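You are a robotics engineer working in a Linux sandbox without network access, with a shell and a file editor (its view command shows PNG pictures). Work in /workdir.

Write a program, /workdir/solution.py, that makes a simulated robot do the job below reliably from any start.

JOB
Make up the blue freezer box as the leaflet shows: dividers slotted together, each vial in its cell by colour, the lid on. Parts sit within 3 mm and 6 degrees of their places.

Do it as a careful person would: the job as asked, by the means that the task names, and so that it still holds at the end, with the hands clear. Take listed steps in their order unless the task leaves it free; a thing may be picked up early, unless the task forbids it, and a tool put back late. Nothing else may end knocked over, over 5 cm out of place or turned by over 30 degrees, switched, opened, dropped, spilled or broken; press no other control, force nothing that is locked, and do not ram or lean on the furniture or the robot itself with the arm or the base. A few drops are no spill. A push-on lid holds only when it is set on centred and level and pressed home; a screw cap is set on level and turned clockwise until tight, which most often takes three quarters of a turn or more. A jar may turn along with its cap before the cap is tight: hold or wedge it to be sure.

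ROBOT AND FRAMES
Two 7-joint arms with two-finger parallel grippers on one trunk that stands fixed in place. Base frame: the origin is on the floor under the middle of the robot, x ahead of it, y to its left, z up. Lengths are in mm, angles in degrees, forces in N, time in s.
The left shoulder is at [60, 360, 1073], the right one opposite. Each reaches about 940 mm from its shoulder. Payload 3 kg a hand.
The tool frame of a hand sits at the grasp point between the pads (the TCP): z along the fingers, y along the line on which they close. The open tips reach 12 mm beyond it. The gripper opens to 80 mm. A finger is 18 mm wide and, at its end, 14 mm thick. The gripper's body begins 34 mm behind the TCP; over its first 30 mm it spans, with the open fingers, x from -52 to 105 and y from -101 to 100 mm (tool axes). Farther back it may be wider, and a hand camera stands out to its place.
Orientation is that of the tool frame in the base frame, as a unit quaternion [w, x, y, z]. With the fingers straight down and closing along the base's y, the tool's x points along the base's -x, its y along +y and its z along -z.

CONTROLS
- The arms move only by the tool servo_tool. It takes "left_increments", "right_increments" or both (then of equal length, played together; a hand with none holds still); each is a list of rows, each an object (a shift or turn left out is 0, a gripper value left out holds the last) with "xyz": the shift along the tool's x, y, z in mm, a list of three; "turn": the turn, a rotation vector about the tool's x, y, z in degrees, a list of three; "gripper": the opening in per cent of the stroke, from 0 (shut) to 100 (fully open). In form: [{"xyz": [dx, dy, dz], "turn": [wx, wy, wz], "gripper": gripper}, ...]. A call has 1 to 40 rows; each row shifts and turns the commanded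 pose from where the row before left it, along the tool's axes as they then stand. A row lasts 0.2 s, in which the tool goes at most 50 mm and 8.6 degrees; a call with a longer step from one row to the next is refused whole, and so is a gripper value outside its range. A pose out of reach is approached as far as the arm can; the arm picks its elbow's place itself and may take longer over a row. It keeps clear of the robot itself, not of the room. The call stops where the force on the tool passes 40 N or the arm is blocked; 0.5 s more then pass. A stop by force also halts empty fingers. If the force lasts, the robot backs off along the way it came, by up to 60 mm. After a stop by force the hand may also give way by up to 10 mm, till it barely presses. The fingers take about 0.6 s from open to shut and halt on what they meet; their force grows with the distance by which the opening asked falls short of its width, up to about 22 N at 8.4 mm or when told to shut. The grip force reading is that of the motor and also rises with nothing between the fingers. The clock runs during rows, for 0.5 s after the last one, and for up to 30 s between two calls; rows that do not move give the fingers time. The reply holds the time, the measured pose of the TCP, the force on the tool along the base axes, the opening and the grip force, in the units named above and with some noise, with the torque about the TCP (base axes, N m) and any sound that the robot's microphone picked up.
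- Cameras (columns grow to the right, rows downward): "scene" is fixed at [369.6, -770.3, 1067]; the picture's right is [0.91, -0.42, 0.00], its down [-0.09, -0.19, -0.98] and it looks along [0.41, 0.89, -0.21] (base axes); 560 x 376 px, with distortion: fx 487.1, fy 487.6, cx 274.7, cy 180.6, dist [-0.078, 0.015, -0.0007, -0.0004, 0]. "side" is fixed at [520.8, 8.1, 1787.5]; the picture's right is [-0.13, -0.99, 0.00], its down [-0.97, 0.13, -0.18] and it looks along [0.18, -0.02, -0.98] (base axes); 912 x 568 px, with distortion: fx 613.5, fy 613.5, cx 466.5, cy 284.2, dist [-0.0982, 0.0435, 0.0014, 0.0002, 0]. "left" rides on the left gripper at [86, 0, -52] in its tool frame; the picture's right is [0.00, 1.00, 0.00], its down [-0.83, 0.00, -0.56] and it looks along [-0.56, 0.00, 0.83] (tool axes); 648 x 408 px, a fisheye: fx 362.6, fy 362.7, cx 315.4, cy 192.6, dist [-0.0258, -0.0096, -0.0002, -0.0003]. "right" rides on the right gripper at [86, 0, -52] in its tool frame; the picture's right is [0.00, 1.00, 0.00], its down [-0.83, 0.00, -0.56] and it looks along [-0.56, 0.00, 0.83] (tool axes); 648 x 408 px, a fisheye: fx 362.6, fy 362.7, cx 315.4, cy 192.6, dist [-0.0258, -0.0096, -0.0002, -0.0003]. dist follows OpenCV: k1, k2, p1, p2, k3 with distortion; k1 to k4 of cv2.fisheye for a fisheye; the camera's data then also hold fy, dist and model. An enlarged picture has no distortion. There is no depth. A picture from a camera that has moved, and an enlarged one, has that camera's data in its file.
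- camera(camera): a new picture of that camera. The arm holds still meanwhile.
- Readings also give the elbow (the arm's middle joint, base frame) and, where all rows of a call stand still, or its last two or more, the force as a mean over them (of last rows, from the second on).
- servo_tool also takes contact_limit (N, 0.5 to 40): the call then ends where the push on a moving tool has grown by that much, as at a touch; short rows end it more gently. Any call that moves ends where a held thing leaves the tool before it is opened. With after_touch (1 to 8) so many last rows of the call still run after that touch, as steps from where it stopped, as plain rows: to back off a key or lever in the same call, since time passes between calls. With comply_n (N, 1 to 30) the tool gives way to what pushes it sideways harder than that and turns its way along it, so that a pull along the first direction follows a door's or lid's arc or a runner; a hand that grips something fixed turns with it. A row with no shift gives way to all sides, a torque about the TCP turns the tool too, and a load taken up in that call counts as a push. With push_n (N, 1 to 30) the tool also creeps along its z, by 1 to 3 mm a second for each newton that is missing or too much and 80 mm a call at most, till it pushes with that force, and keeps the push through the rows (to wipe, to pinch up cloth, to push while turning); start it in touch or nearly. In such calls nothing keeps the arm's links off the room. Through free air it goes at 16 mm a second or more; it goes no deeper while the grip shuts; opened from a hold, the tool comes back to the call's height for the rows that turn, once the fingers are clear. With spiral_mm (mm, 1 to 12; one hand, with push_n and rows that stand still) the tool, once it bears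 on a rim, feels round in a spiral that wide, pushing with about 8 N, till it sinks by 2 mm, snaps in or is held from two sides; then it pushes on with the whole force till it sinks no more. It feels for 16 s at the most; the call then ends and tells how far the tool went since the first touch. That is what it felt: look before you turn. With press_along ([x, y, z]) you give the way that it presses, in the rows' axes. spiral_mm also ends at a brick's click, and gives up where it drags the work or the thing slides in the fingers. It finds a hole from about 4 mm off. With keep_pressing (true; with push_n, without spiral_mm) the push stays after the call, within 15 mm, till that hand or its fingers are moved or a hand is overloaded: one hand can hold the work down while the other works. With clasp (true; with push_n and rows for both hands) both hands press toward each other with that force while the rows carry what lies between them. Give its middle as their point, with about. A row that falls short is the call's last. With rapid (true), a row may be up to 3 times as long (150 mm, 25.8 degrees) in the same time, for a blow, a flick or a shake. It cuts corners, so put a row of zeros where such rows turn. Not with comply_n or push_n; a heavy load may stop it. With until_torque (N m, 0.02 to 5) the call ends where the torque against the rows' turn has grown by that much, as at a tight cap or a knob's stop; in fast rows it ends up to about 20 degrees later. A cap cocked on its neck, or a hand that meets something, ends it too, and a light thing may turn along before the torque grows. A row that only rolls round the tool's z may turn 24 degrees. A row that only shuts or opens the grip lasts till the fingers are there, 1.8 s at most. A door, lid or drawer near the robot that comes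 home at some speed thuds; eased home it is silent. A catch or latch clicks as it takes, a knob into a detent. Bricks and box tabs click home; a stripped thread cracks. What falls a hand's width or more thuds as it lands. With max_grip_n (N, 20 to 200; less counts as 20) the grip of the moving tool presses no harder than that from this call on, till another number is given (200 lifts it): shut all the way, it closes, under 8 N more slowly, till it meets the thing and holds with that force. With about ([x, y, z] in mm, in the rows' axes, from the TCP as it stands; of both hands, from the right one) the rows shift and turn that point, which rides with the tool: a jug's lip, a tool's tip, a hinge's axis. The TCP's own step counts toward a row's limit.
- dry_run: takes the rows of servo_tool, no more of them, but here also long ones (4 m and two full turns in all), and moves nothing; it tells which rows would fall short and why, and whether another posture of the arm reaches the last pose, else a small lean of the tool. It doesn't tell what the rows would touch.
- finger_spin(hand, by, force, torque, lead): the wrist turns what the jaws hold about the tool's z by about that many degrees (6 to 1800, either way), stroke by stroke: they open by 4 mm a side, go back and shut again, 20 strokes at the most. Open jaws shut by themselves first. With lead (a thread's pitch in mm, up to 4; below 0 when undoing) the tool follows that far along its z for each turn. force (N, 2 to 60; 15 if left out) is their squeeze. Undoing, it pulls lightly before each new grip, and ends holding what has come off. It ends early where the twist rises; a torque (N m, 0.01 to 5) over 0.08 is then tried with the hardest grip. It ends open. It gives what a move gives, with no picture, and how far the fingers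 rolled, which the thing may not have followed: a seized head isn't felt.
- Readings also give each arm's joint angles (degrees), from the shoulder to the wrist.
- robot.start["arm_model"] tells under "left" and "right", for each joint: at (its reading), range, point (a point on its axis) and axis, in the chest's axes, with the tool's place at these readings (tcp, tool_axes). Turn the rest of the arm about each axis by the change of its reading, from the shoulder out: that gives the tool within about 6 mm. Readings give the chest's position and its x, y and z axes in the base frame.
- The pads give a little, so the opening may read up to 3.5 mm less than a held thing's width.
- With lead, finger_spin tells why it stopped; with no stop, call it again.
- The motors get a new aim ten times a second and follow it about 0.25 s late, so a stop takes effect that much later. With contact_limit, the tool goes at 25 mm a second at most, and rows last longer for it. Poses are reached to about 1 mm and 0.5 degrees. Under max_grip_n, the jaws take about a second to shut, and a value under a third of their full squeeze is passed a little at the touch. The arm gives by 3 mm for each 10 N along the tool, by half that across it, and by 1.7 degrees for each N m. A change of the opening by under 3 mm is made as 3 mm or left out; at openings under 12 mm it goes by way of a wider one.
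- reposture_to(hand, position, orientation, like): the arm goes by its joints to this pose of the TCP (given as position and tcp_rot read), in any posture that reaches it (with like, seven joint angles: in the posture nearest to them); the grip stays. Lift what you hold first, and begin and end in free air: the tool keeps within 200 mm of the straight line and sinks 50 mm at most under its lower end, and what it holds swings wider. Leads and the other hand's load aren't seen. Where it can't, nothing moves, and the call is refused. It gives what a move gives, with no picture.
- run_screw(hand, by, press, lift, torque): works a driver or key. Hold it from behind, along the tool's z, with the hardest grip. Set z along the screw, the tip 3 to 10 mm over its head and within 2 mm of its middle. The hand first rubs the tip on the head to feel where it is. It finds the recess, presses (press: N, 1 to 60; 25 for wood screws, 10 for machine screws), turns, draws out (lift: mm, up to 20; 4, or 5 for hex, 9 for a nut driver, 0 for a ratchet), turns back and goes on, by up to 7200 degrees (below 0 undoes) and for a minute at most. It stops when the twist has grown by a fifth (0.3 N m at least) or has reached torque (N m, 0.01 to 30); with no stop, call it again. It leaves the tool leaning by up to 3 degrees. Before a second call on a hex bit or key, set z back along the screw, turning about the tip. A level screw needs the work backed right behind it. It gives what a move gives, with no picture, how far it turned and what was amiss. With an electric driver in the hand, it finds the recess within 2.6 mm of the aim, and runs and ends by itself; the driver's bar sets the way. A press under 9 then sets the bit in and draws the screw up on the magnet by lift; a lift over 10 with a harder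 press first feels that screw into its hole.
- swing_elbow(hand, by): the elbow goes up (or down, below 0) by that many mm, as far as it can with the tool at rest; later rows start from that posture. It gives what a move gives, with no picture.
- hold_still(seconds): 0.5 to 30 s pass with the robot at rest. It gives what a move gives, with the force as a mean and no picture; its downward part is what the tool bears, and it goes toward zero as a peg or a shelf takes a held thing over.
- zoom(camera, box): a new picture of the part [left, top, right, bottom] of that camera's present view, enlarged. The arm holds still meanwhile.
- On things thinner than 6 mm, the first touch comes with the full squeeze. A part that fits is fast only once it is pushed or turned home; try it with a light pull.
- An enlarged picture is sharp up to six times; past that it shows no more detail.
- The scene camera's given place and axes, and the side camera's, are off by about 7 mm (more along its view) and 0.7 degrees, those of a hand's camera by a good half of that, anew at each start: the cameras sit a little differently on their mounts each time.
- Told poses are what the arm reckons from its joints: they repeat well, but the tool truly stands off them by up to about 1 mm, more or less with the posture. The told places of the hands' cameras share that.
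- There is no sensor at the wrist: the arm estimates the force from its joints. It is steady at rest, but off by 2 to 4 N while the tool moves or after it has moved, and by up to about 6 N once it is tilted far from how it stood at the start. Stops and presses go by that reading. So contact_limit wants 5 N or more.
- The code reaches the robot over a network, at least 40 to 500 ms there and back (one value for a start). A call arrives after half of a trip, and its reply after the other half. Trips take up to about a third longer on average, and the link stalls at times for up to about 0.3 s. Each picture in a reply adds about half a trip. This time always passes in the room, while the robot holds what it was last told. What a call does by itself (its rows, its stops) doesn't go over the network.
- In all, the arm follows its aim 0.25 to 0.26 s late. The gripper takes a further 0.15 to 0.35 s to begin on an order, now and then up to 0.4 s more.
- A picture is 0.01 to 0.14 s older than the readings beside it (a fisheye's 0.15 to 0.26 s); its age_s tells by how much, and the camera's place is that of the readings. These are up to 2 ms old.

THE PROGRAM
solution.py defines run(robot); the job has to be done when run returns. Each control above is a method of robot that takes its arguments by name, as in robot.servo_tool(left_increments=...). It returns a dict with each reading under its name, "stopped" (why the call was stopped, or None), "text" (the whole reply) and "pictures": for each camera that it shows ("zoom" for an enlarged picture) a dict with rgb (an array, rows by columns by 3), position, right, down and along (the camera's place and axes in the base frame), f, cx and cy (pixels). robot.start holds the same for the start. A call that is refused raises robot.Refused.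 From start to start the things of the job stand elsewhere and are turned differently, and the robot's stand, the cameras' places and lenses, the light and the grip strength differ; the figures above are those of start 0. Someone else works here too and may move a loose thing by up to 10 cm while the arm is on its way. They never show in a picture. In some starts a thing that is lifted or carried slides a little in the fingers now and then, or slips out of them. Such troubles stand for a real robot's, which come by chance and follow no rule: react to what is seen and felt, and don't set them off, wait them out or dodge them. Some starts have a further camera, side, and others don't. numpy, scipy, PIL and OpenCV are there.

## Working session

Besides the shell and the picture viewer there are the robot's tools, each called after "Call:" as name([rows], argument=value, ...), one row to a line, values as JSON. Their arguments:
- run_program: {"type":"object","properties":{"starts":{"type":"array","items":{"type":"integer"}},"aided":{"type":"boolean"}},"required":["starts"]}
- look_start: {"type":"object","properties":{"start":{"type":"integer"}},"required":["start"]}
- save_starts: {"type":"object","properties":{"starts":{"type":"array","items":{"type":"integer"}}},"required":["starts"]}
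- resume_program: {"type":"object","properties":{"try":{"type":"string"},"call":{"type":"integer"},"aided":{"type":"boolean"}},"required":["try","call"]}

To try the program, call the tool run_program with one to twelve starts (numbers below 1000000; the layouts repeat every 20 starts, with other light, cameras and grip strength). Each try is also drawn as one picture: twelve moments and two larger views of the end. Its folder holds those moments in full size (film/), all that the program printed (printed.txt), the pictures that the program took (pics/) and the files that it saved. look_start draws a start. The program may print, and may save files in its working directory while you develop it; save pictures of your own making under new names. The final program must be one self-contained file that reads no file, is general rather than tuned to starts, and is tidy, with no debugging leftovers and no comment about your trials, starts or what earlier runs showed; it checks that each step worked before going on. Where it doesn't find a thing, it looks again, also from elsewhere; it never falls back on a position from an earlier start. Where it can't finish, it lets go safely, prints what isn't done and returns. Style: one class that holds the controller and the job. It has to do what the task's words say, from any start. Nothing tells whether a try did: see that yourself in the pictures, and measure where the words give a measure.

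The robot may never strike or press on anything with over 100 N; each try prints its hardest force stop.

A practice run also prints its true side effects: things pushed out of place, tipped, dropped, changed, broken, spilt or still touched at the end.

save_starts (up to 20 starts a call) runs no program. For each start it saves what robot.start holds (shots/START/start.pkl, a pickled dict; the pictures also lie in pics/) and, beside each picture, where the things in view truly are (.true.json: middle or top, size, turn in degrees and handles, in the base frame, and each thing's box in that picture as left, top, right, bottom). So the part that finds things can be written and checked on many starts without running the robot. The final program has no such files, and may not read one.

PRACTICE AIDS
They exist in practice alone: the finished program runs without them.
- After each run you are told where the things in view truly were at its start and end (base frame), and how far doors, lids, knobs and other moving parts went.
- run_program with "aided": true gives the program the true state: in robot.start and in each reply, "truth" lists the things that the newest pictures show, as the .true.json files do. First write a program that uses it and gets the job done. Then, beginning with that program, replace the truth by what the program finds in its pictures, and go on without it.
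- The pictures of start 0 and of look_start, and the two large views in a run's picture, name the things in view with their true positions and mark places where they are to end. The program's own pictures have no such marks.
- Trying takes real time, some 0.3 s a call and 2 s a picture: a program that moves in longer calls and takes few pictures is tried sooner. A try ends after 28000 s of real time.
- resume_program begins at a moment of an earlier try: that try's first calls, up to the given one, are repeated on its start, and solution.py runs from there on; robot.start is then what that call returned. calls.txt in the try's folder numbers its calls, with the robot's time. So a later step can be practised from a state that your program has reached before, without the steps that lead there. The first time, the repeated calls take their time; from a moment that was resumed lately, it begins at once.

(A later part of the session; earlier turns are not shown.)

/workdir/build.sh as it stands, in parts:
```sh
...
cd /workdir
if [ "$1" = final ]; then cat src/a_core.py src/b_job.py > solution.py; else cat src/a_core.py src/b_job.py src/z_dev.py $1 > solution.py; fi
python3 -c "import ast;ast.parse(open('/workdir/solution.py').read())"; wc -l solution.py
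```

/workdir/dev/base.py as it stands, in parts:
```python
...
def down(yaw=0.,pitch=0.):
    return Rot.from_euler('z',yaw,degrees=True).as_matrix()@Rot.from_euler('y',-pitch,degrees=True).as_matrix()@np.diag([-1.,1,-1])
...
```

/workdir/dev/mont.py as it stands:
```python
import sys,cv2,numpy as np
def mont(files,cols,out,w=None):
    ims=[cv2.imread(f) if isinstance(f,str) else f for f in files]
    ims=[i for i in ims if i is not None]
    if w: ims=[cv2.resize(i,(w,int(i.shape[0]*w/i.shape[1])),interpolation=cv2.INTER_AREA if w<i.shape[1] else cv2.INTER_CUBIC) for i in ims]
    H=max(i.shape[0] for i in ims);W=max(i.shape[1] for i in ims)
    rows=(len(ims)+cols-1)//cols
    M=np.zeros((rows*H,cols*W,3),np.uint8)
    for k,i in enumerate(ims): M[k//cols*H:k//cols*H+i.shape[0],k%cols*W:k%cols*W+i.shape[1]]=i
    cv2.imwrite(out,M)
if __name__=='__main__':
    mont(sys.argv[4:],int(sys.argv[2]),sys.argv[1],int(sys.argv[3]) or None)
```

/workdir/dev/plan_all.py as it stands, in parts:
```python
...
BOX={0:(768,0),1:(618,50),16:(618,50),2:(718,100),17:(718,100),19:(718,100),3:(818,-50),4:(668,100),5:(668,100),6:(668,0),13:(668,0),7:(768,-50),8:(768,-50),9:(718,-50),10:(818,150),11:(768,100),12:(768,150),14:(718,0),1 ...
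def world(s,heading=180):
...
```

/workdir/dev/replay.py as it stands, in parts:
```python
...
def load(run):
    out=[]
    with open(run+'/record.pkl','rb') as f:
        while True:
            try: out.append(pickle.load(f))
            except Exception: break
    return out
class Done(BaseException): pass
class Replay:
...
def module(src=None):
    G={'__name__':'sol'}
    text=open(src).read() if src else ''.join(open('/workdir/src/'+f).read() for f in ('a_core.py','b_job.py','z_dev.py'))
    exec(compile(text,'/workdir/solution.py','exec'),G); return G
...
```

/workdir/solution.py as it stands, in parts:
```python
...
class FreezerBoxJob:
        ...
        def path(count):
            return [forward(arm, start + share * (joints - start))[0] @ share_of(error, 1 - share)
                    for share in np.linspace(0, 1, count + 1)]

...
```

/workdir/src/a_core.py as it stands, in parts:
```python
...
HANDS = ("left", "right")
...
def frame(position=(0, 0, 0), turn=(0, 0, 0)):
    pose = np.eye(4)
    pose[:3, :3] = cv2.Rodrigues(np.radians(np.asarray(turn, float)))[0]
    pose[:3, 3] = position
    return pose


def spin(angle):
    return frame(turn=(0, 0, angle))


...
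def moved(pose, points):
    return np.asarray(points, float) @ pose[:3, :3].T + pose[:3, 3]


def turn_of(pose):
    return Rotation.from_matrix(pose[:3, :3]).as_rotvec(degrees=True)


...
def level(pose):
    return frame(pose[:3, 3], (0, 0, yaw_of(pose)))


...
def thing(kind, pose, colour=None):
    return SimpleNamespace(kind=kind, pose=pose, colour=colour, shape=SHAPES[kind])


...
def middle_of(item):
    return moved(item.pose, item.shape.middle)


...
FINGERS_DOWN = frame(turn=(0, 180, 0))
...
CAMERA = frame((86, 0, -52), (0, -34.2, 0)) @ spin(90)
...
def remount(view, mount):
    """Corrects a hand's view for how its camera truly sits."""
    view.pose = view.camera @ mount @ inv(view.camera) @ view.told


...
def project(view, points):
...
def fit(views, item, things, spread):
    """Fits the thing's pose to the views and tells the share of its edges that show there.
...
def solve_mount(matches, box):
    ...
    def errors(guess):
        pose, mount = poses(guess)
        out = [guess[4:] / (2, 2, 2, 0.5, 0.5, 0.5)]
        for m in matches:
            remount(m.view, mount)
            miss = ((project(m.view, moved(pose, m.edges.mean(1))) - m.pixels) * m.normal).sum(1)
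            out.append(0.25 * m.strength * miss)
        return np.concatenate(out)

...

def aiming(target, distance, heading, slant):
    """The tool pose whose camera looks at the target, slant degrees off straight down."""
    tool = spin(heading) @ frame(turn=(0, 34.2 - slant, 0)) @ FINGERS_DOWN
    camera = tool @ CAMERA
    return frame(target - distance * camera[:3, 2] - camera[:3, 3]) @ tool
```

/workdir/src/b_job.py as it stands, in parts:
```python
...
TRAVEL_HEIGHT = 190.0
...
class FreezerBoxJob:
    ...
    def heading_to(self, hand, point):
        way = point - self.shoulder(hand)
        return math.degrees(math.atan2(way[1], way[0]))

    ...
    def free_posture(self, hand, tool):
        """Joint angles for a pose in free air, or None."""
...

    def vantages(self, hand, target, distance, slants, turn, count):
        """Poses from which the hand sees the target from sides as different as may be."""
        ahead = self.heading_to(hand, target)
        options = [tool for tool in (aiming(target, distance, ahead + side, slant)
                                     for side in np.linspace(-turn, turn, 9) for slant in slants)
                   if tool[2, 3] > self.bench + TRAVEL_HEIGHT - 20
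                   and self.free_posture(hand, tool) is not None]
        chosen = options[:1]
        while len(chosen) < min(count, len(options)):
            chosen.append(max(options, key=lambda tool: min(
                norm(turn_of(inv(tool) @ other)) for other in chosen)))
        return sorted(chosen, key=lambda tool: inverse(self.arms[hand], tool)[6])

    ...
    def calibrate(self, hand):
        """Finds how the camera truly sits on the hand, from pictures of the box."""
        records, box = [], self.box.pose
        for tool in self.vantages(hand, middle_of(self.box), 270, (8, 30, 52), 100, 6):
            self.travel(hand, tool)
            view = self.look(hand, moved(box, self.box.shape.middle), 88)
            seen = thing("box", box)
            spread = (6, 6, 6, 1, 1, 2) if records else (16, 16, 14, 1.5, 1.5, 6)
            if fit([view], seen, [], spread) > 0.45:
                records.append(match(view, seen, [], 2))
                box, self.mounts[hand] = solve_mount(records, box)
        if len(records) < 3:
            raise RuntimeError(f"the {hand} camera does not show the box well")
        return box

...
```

View /tmp/m.png

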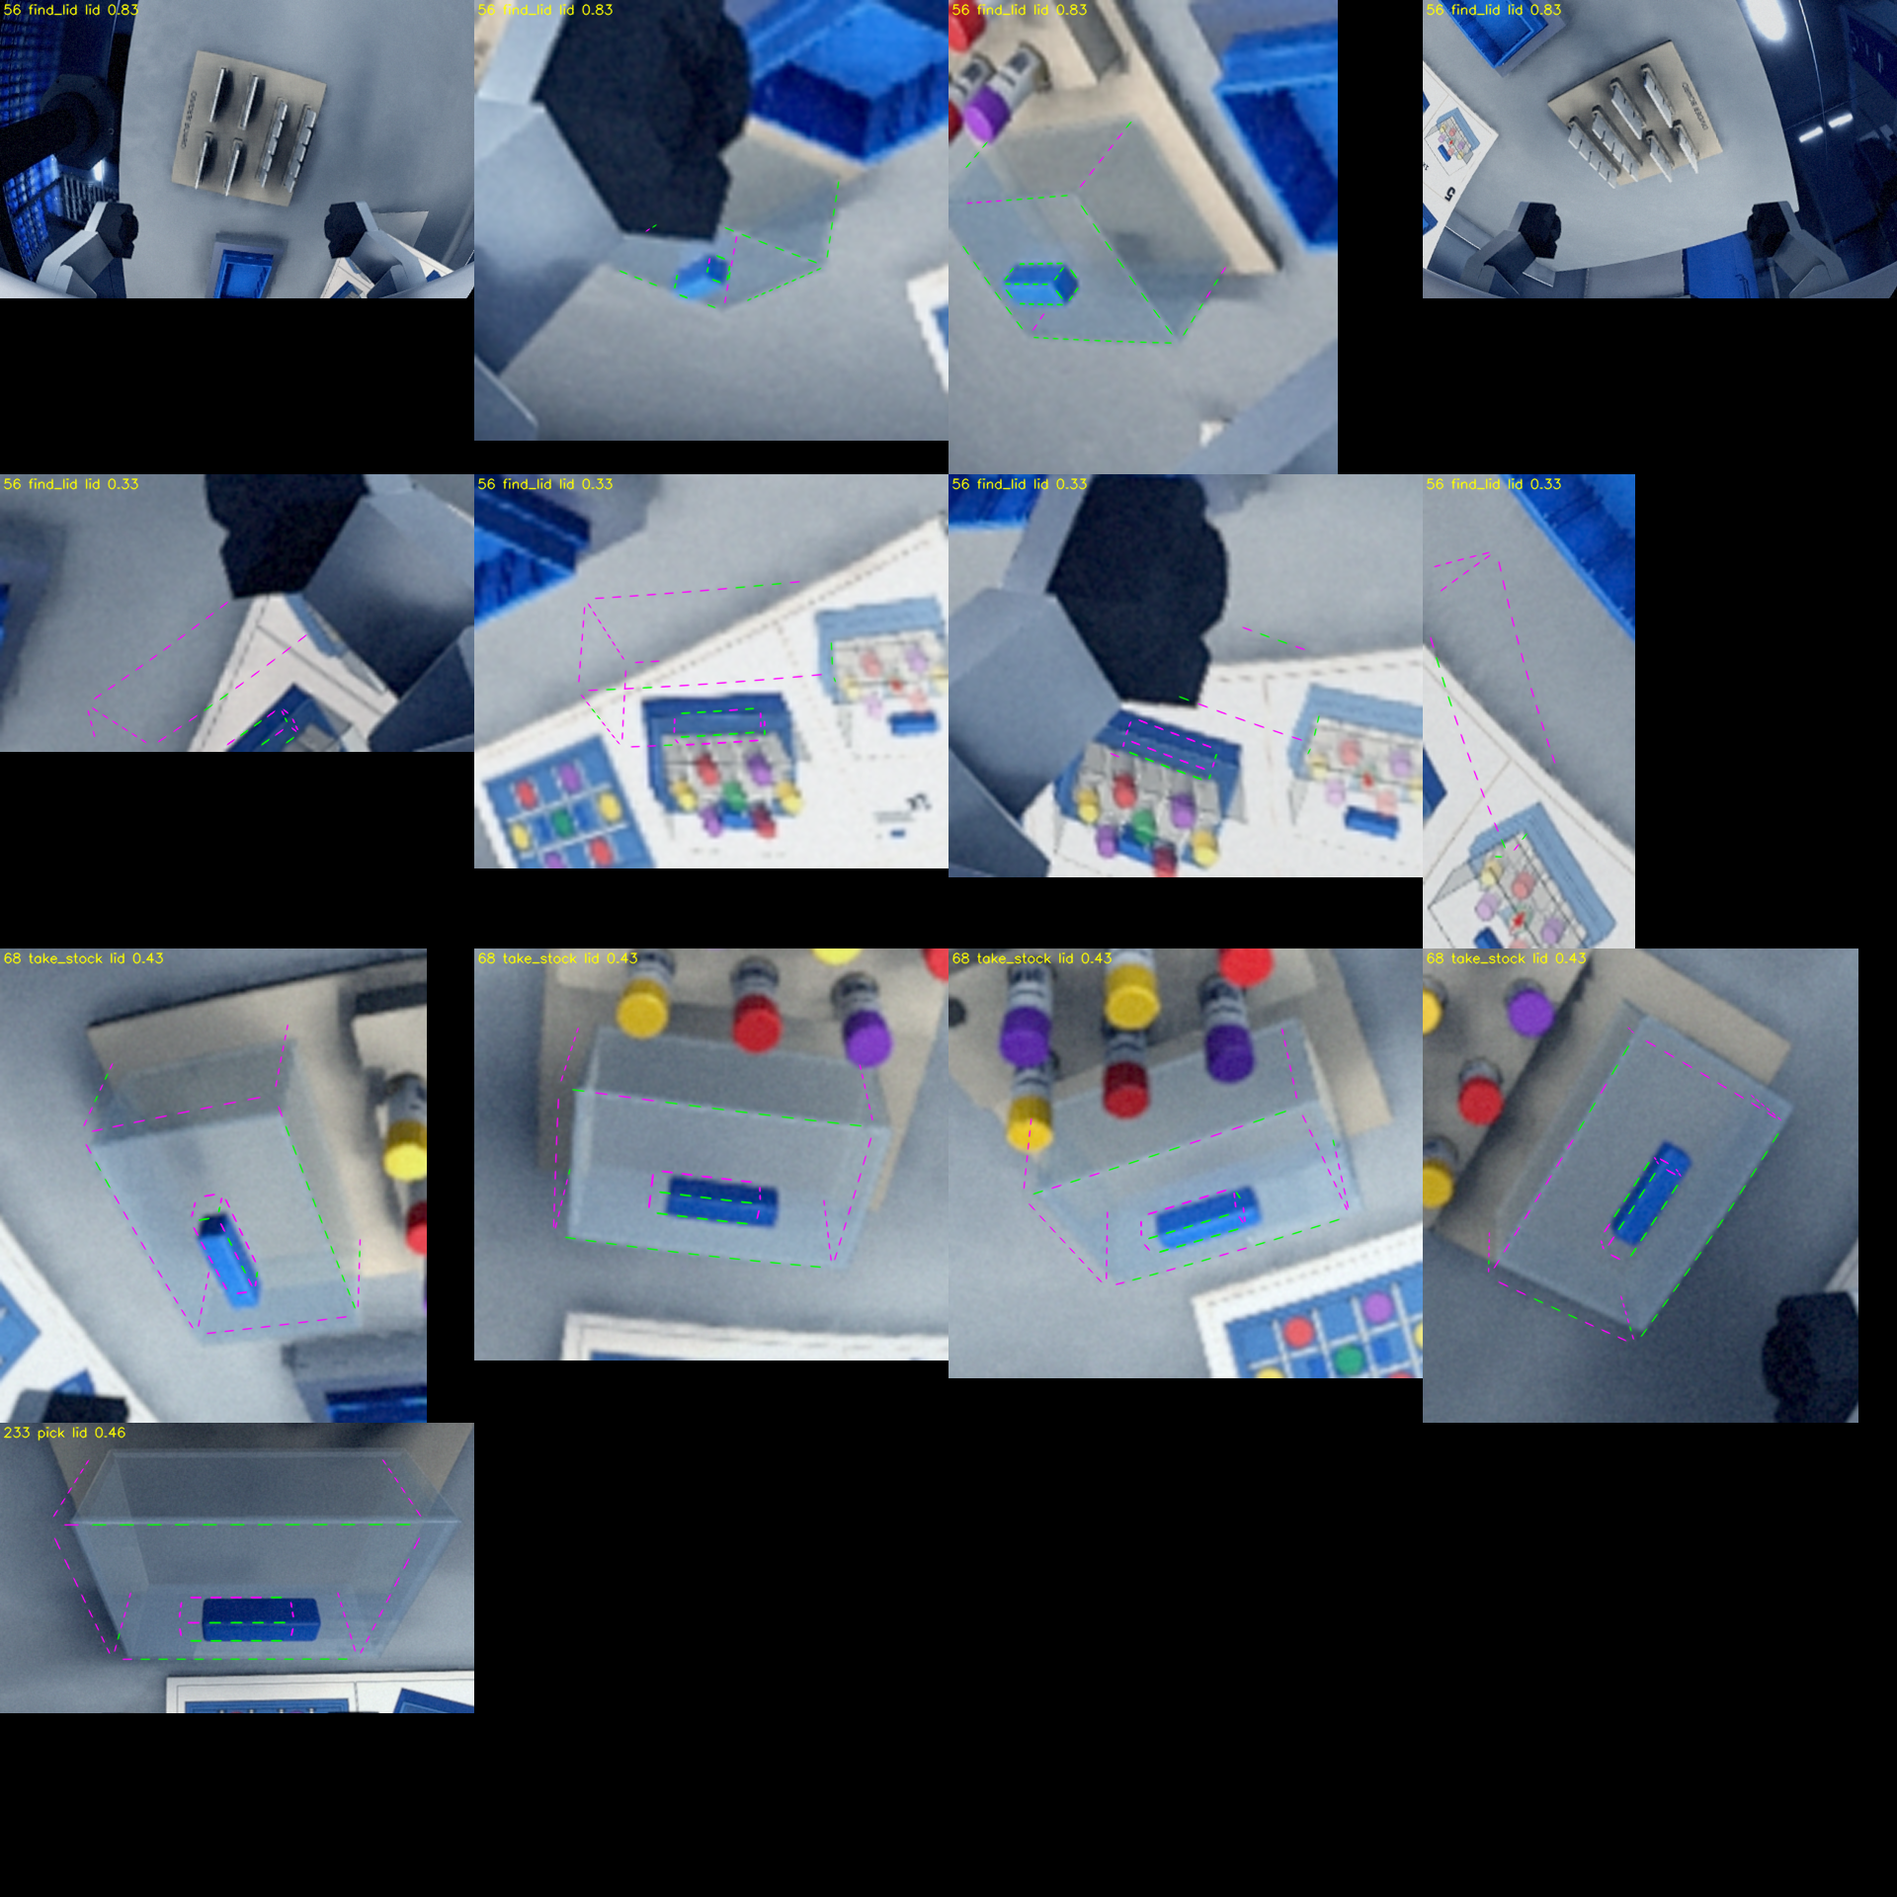

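```bash
cd /workdir/dev; cat > t16.py <<'EOF'
import sys,io,contextlib,pickle
from replay import *
run=sys.argv[1]
G=module(run+'/solution.py' if os.environ.get('OLD') else None)
J=G['FreezerBoxJob']; cal=J.calibrate; out=[]; recs={}
sm=G['solve_mount']
def solve(m,b): recs['last']=m; return sm(m,b)
G['solve_mount']=solve
def c(self,hand):
    b=cal(self,hand); out.append(f"{hand[0]} box {b[:3,3].round(1)} m {self.mounts[hand][:3,3].round(1)} {G['turn_of'](self.mounts[hand]).round(2)}")
    recs[hand]=[SimpleNamespace(**{**vars(m),'view':SimpleNamespace(**{**vars(m.view),'rgb':None,'tones':None})}) for m in recs['last']]
    return b
from types import SimpleNamespace
J.calibrate=c
def ts(self,views): raise Done()
J.take_stock=ts
try:
    with contextlib.redirect_stdout(io.StringIO()): G['run'](Replay(run))
except Done: pass
recs.pop('last'); pickle.dump(recs,open('/tmp/cal_'+os.path.basename(run)+'.pkl','wb'))
print(os.path.basename(run),' | '.join(out))
EOF
ls -d ../runs/014_* ../runs/015_* | OLD=1 xargs -P 2 -n 1 timeout 250 python3 t16.py | sort
```

```text
014_start10 l box [817.5 150.4 762.4] m [  3.2   4.3 -16.6] [-0.09 -0.11  0.29] | r box [818.2 151.2 762.7] m [-0.5 -2.  -6.1] [-0.34  0.03  0.33]
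014_start18 l box [818.4  50.7 756.7] m [  4.4  -1.9 -13.5] [ 0.11  0.34 -0.13] | r box [819.   48.5 763.7] m [1.3 0.6 1.2] [ 0.32  0.13 -0.49]
014_start3 l box [818.6 -49.4 760.2] m [0.2 1.4 9.1] [0.08 0.16 0.12] | r box [817.6 -49.1 762.5] m [ 0.5  1.3 -0. ] [ 0.48 -0.08 -0.39]
014_start4 l box [668.   99.6 762.1] m [  0.7  -2.7 -11.2] [ 0.04  0.11 -0.07] | r box [668.6 101.3 762.6] m [-3.4 -0.8 -4.5] [ 0.24 -0.02  0.09]
015_start20 l box [768.5   0.4 762.5] m [ 0.4  6.3 -2.7] [-0.24 -0.16  0.08] | r box [767.9  -0.6 762.9] m [-1.4  0.8 -6.2] [ 0.11 -0.31  0.54]
015_start21 l box [618.2  50.2 762.4] m [ 0.7 -0.5  1.4] [ 0.35 -0.25  0.18] | r box [617.3  50.2 763. ] m [ 0.4 -1.4 -0. ] [-0.55  0.09  0.09]
015_start22 l box [717.7 100.8 762.1] m [ 1.5 -1.3 -6.8] [0.51 0.13 0.03] | r box [718.6 100.5 762.6] m [-0.8  2.9  3.9] [ 0.3  -0.67 -0.01]
015_start25 l box [666.4  99.8 761.8] m [ 3.5 -1.1 -4.1] [-0.12 -0.06 -0.14] | r box [668.2 101.1 763.3] m [ 0.5 -1.  -4.9] [-0.01 -0.07  0.07]
015_start26 l box [667.6   0.1 762.7] m [-0.3 -1.9 -6. ] [-0.05 -0.19  0.27] | r box [670.2   0.3 761.8] m [ 6.3 -1.3 -4.9] [-0.17 -0.81  1.7 ]
015_start27 l box [767.9 -49.8 762.7] m [ 2.3  1.1 -2.1] [ 0.09  0.08 -0.17] | r box [769.3 -49.2 763.4] m [ 2.9 -1.5 -2.1] [-0.02 -0.23 -0.45]
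015_start29 l box [718.2 -49.9 762.5] m [-3.4 -2.2 -5.2] [ 0.13 -0.17 -0.04] | r box [717.2 -49.2 762.5] m [-1.4 -3.9 -3.5] [ 0.26 -0.06  0.42]
015_start31 l box [768.3 100.3 762.4] m [ 0.6 -5.  -4.7] [ 0.03 -0.24 -0.28] | r box [768.4  98.9 757.1] m [ 0.  -1.  -1.1] [-0.01  0.1   0.13]
015_start32 l box [767.3 150.5 762.5] m [ -0.    3.4 -12.3] [-0.22  0.06 -0.3 ] | r box [768.  150.7 758.6] m [ 1.6 -1.6 -8.1] [-0.14  0.12 -0.42]
015_start34 l box [718.1   0.9 762.7] m [ 1.2 -0.7 -9.9] [-0.14  0.11 -0.11] | r box [718.7   0.4 763.1] m [-1.9  1.7 -1. ] [0.07 0.32 0.46]
015_start35 l box [667.   49.1 762.9] m [ 0.1  3.1 -2.8] [ 0.06  0.19 -0.39] | r box [667.6  49.8 763.6] m [-0.  -3.2  8.6] [-0.08  0.05 -0.1 ]
015_start37 l box [716.9 100.5 762.8] m [ 2.  -0.1 -0.7] [-0.6   0.06 -0.15] | r box [717.3  98.2 763.3] m [ 0.4  0.7 -2.2] [0.04 0.53 0.27]
```

```bash
cd /workdir/dev; cat > t17.py <<'EOF'
from dv import *
from plan_all import BOX
def solve(matches,box,prior):
    def poses(guess): return level(box) @ frame(guess[:3], (0, 0, guess[3])), frame(guess[4:7], guess[7:])
    def errors(guess):
        pose, mount = poses(guess)
        out = [guess[4:] / prior]
        for m in matches:
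            remount(m.view, mount)
            miss = ((project(m.view, moved(pose, m.edges.mean(1))) - m.pixels) * m.normal).sum(1)
            out.append(0.25 * m.strength * miss)
        return np.concatenate(out)
    r=least_squares(errors, np.zeros(10), loss="soft_l1", f_scale=0.5)
    return *poses(r.x), np.sqrt(np.diag(inv(r.jac.T@r.jac)))[:3]
for f in sorted(glob.glob('/tmp/cal_*.pkl')):
    R=pickle.load(open(f,'rb')); s=int(f.split('start')[1][:-4]); T=np.array([*BOX[s%20],762.5])
    line=f[9:-4]
    for h in HANDS:
        b,m,sd=solve(R[h],frame(T,(0,0,-90)),np.array([3,3,10,.5,.5,.5]))
        line+=f" | {h[0]} n{len(R[h])} err {(b[:3,3]-T).round(1)} sd {sd.round(1)} m {m[:3,3].round(0)}"
    print(line)
EOF
python3 t17.py
```

```text
014_start10 | l n6 err [-0.5  0.4 -0.1] sd [0.2 0.1 0.3] m [  3.   4. -17.] | r n3 err [0.1 1.2 2. ] sd [0.4 0.4 4.5] m [-1. -1. -7.]
014_start18 | l n5 err [ 0.4  0.7 -4.1] sd [0.2 0.2 4.4] m [  5.  -1. -15.] | r n5 err [ 0.9 -1.5  0.3] sd [0.2 0.2 3.8] m [2. 0. 2.]
014_start3 | l n5 err [ 0.6  0.6 -3.6] sd [0.1 0.2 4.1] m [ 0.  0. 10.] | r n6 err [-0.4  0.9  0. ] sd [0.2 0.2 0.4] m [ 1.  1. -0.]
014_start4 | l n6 err [ 0.  -0.4 -0.4] sd [0.1 0.1 0.2] m [  1.  -3. -11.] | r n6 err [0.6 1.3 0.1] sd [0.1 0.1 0.2] m [-4. -1. -5.]
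015_start20 | l n6 err [ 0.5  0.4 -0. ] sd [0.1 0.1 0.2] m [ 1.  6. -3.] | r n6 err [-0.1 -0.6  0.5] sd [0.1 0.1 0.2] m [-2.  1. -6.]
015_start21 | l n6 err [ 0.2  0.2 -0.2] sd [0.1 0.1 0.2] m [ 1. -1.  1.] | r n6 err [-0.7  0.2  0.5] sd [0.1 0.1 0.3] m [ 0. -1. -0.]
015_start22 | l n6 err [-0.3  0.8 -0.4] sd [0.1 0.1 0.2] m [ 2. -1. -7.] | r n6 err [0.6 0.5 0.1] sd [0.1 0.1 0.5] m [-1.  3.  4.]
015_start25 | l n6 err [-1.6 -0.2 -0.7] sd [0.1 0.1 0.2] m [ 4. -1. -4.] | r n6 err [0.2 1.1 0.8] sd [0.1 0.1 0.2] m [ 1. -1. -5.]
015_start26 | l n6 err [-0.4  0.1  0.2] sd [0.1 0.1 0.2] m [-0. -2. -6.] | r n6 err [ 2.2  0.3 -0.7] sd [0.1 0.1 0.3] m [ 7. -1. -5.]
015_start27 | l n6 err [-0.1  0.2  0.3] sd [0.2 0.2 0.6] m [ 3.  1. -2.] | r n6 err [1.3 0.8 0.9] sd [0.1 0.1 0.3] m [ 3. -2. -2.]
015_start29 | l n6 err [0.2 0.1 0. ] sd [0.1 0.1 0.2] m [-4. -2. -5.] | r n6 err [-0.8  0.8  0. ] sd [0.1 0.1 0.2] m [-2. -4. -4.]
015_start31 | l n6 err [ 0.3  0.3 -0.1] sd [0.1 0.1 0.3] m [ 1. -5. -5.] | r n5 err [ 0.4 -1.1 -4.7] sd [0.2 0.2 4. ] m [ 0. -0. -2.]
015_start32 | l n6 err [-0.7  0.5 -0. ] sd [0.1 0.1 0.3] m [  0.   4. -12.] | r n5 err [-0.   0.7 -2.4] sd [0.2 0.2 4.2] m [ 2. -1. -9.]
015_start34 | l n6 err [0.1 0.9 0.2] sd [0.1 0.1 0.2] m [  1.  -1. -10.] | r n6 err [0.7 0.4 0.6] sd [0.1 0.1 0.2] m [-2.  2. -1.]
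015_start35 | l n6 err [-1.  -0.9  0.5] sd [0.1 0.1 0.2] m [ 0.  3. -3.] | r n6 err [-0.4 -0.2  1. ] sd [0.1 0.1 0.2] m [-0. -3.  9.]
015_start37 | l n6 err [-1.1  0.5  0.3] sd [0.1 0.1 0.3] m [ 2. -0. -1.] | r n6 err [-0.7 -1.8  0.9] sd [0.1 0.1 0.5] m [ 1.  1. -2.]
```

```bash
cd /workdir; python3 - <<'EOF'
p='src/a_core.py'
s=open(p).read()
s=s.replace("out = [guess[4:] / (2, 2, 2, 0.5, 0.5, 0.5)]","out = [guess[4:] / (3, 3, 8, 0.5, 0.5, 0.5)]")
s=s.replace('''def aiming(target, distance, heading, slant):
    """The tool pose whose camera looks at the target, slant degrees off straight down."""
    tool = spin(heading) @ frame(turn=(0, 34.2 - slant, 0)) @ FINGERS_DOWN
''','''def aiming(target, distance, heading, slant, roll=0):
    """The tool pose whose camera looks at the target, slant degrees off straight down."""
    tool = (spin(heading) @ frame(turn=(0, 34.2 - slant, 0)) @ FINGERS_DOWN
            @ frame(turn=roll * CAMERA[:3, 2]))
''')
open(p,'w').write(s)
p='src/b_job.py'
s=open(p).read()
old=s[s.index("    def vantages("):s.index("        chosen = options[:1]")]
new='''    def vantages(self, hand, target, distance, slants, turn, count, rolls=(0,)):
        """Poses from which the hand sees the target from sides as different as may be."""
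        headings = self.heading_to(hand, target) + np.linspace(-turn, turn, 9)
        options = [tool for tool in (aiming(target, distance, *angles)
                                     for angles in itertools.product(headings, slants, rolls))
                   if tool[2, 3] > self.bench + TRAVEL_HEIGHT - 20
                   and self.free_posture(hand, tool) is not None]
'''
s=s.replace(old,new)
s=s.replace('''            chosen.append(max(options, key=lambda tool: min(
                norm(turn_of(inv(tool) @ other)) for other in chosen)))''','''            chosen.append(max(options, key=lambda tool: min(
                norm((tool - other)[:3, :3] * [[1], [1], [2]]) for other in chosen)))''')
s=s.replace("self.vantages(hand, middle_of(self.box), 270, (8, 30, 52), 100, 6):","self.vantages(hand, middle_of(self.box), 270, (8, 30, 52), 100, 6, (-25, 25)):")
open(p,'w').write(s)
EOF
cd dev; cat > t18.py <<'EOF'
from plan_all import *
for s in (1,0,3,10,18,11):
    job=world(s); line=f'{s} {BOX[s]}'
    for h in HANDS:
        for rolls in ((0,),(-25,25),(-25,0,25)):
            t0=time.time(); V=job.vantages(h,middle_of(job.box),270,(8,30,52),100,6,rolls)
            A=np.vstack([np.c_[np.eye(3),v[:3,:3]] for v in V]); sd=np.sqrt(np.diag(inv(A.T@A+1e-3*np.eye(6))))[:3]
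            line+=f' | {h[0]} n{len(V)} {sd.round(1)} {time.time()-t0:.1f}s'
    print(line)
EOF
python3 t18.py; cat > t19.py <<'EOF'
import sys,io,contextlib,pickle
from replay import *
from types import SimpleNamespace
run=sys.argv[1]
G=module(run+'/solution.py')
J=G['FreezerBoxJob']; ts0=J.take_stock; out=[]
def ts(self,views):
    out.append(dict(views=[SimpleNamespace(**{**vars(v),'tones':None,'rgb':cv2.imencode('.png',v.rgb)[1]}) for v in views],things=[(t.kind,t.pose.copy(),t.colour) for t in self.things],bench=self.bench))
    if len(out)==2: raise Done()
    ts0(self,views)
J.take_stock=ts
try:
    with contextlib.redirect_stdout(io.StringIO()): G['run'](Replay(run))
except Done: pass
pickle.dump(out,open('/workdir/dev/data/stock_'+os.path.basename(run)+'.pkl','wb'))
EOF
mkdir -p data; ls -d ../runs/014_* ../runs/015_* | xargs -P 2 -n 1 timeout 250 python3 t19.py; ls data | wc -l
```

```text
1 (618, 50) | l n6 [0.4 0.4 1.1] 0.1s | l n6 [0.4 0.4 1. ] 0.2s | l n6 [0.4 0.4 1. ] 0.3s | r n6 [0.5 0.5 1.1] 0.1s | r n6 [0.4 0.5 1. ] 0.2s | r n6 [0.4 0.4 1. ] 0.3s
0 (768, 0) | l n6 [0.4 0.4 1.3] 0.1s | l n6 [0.5 0.5 1.3] 0.1s | l n6 [0.5 0.5 1.1] 0.2s | r n6 [0.5 0.4 1.3] 0.1s | r n6 [0.5 0.4 1.2] 0.1s | r n6 [0.5 0.4 1.2] 0.2s
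3 (818, -50) | l n5 [ 0.8  0.8 22.4] 0.0s | l n6 [0.6 0.5 1.4] 0.1s | l n6 [0.7 0.6 1.7] 0.1s | r n6 [0.8 0.8 2.3] 0.0s | r n6 [0.5 0.4 1.2] 0.1s | r n6 [0.5 0.4 1.2] 0.1s
10 (818, 150) | l n6 [0.4 0.4 1.3] 0.1s | l n6 [0.5 0.5 1.3] 0.1s | l n6 [0.5 0.4 1.1] 0.2s | r n3 [ 1.7  1.7 22.4] 0.0s | r n6 [0.7 0.6 1.5] 0.1s | r n6 [0.7 0.6 1.7] 0.1s
18 (818, 50) | l n6 [0.8 0.8 2.3] 0.1s | l n6 [0.5 0.4 1.2] 0.1s | l n6 [0.5 0.4 1.2] 0.2s | r n5 [ 0.8  0.8 22.4] 0.0s | r n6 [0.6 0.5 1.4] 0.1s | r n6 [0.7 0.6 1.7] 0.1s
11 (768, 100) | l n6 [0.4 0.4 1.3] 0.1s | l n6 [0.5 0.5 1.3] 0.1s | l n6 [0.5 0.4 1.1] 0.2s | r n5 [ 0.8  0.8 22.4] 0.0s | r n6 [0.6 0.5 1.4] 0.1s | r n6 [0.6 0.6 1.7] 0.1s
16
```

```bash
cd /workdir/dev; cat >> dv.py <<'EOF'
def thaw(views):
    for v in views:
        v.rgb=cv2.imdecode(v.rgb,1); v.tones=cv2.GaussianBlur(np.sqrt(v.rgb.astype(np.float32)+8),(0,0),0.7)
    return views
EOF
cat > t20.py <<'EOF'
from dv import *
for f in sorted(glob.glob('data/stock_*.pkl')):
    D=pickle.load(open(f,'rb')); line=f[11:-4]
    for d,kind in zip(D,('divider board','vial board')):
        V=thaw(d['views']); things=[thing(*t) for t in d['things']]
        b=[t for t in things if t.kind==kind][0]; p0=b.pose
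        res=[]
        for sp in ((4,4,.3,.1,.1,2),(16,16,.3,.1,.1,3)):
            b.pose=p0; t0=time.time(); q=fit(V,b,things,sp); res.append(f'{q:.2f} {(inv(p0)@b.pose)[:2,3].round(0)}')
        line+=' | '+' '.join(res)
    print(line,f'{time.time()-t0:.2f}s')
EOF
python3 t20.py
```

```text
014_start10 | 0.66 [2. 1.] 0.66 [2. 1.] | 0.62 [-0. -0.] 0.62 [-0. -0.] 0.26s
014_start18 | 0.53 [0. 1.] 0.53 [0. 1.] | 0.70 [-0. -0.] 0.70 [-0. -0.] 0.24s
014_start3 | 0.27 [-1.  3.] 0.27 [-1.  3.] | 0.64 [-1. -0.] 0.64 [-1. -0.] 0.23s
014_start4 | 0.66 [ 0. -0.] 0.66 [ 0. -0.] | 0.67 [-0. -0.] 0.67 [-0. -0.] 0.22s
015_start20 | 0.70 [-0.  1.] 0.70 [-0.  1.] | 0.64 [-1.  1.] 0.64 [-1.  1.] 0.23s
015_start21 | 0.64 [-0.  1.] 0.64 [-0.  1.] | 0.61 [-0.  1.] 0.61 [-0.  1.] 0.23s
015_start22 | 0.72 [1. 1.] 0.72 [1. 1.] | 0.70 [-1.  0.] 0.71 [-1.  0.] 0.21s
015_start25 | 0.63 [1. 1.] 0.63 [1. 1.] | 0.70 [-0.  1.] 0.69 [-0.  1.] 0.22s
015_start26 | 0.63 [-1.  1.] 0.64 [-1.  1.] | 0.59 [-1.  5.] 0.59 [-1.  5.] 0.24s
015_start27 | 0.71 [-0.  9.] 0.71 [-0.  9.] | 0.63 [-2.  0.] 0.63 [-2.  0.] 0.25s
015_start29 | 0.49 [-1.  1.] 0.69 [-1. 13.] | 0.67 [-1.  0.] 0.67 [-1.  0.] 0.22s
015_start31 | 0.66 [1. 1.] 0.65 [1. 1.] | 0.57 [-1. -1.] 0.57 [-0. -1.] 0.23s
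015_start32 | 0.66 [1. 2.] 0.66 [1. 2.] | 0.60 [ 1. -0.] 0.60 [ 1. -0.] 0.22s
015_start34 | 0.49 [-0.  1.] 0.65 [-0. 13.] | 0.69 [-1.  1.] 0.70 [-1.  1.] 0.20s
015_start35 | 0.65 [-0.  1.] 0.65 [-0.  1.] | 0.66 [-1.  1.] 0.66 [-1.  1.] 0.22s
015_start37 | 0.48 [ 2. -1.] 0.70 [ 2. 11.] | 0.65 [0. 0.] 0.65 [0. 0.] 0.22s
```

```bash
cd /workdir/dev; cat > t21.py <<'EOF'
from dv import *
ims=[]
for f in sorted(glob.glob('../runs/015_*/drop*.pkl')):
    d=pickle.load(open(f,'rb'))
    if 'divider' not in d['kind']: continue
    V=thaw(d['views'])
    if len(ims)==0: print(d['truth'][:3] if isinstance(d['truth'],list) else d['truth'])
    v=V[1]; c=project(v,np.r_[d['where'][:2],760]); 
    lo=np.clip(c-110,0,v.size-220).astype(int)
    im=cv2.resize(v.rgb[lo[1]:lo[1]+220,lo[0]:lo[0]+220,::-1],None,fx=1.4,fy=1.4,interpolation=cv2.INTER_CUBIC)
    cv2.putText(im,f[12:-4]+' '+d['kind'][:2],(3,14),0,.45,(0,255,255),1,cv2.LINE_AA); ims.append(im)
print(len(ims)); mont(ims[:36],6,'/tmp/m.png')
EOF
python3 t21.py
```

```text
[{'name': 'long divider', 'centre': [682.0, 4.0, 767.0], 'size': [109.0, 2.0, 40.0], 'yaw': -10.0, 'tilt': 94, 'foot_top_z': [740.0, 794.0]}, {'name': 'long divider', 'centre': [800.0, 239.0, 770.0], 'size': [109.0, 2.0, 40.0], 'yaw': -94.0, 'tilt': 0, 'foot_top_z': [750.0, 790.0]}, {'name': 'short divider', 'centre': [683.0, 292.0, 770.0], 'size': [64.0, 2.0, 40.0], 'yaw': -94.0, 'tilt': 0, 'foot_top_z': [750.0, 790.0]}]
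33
```

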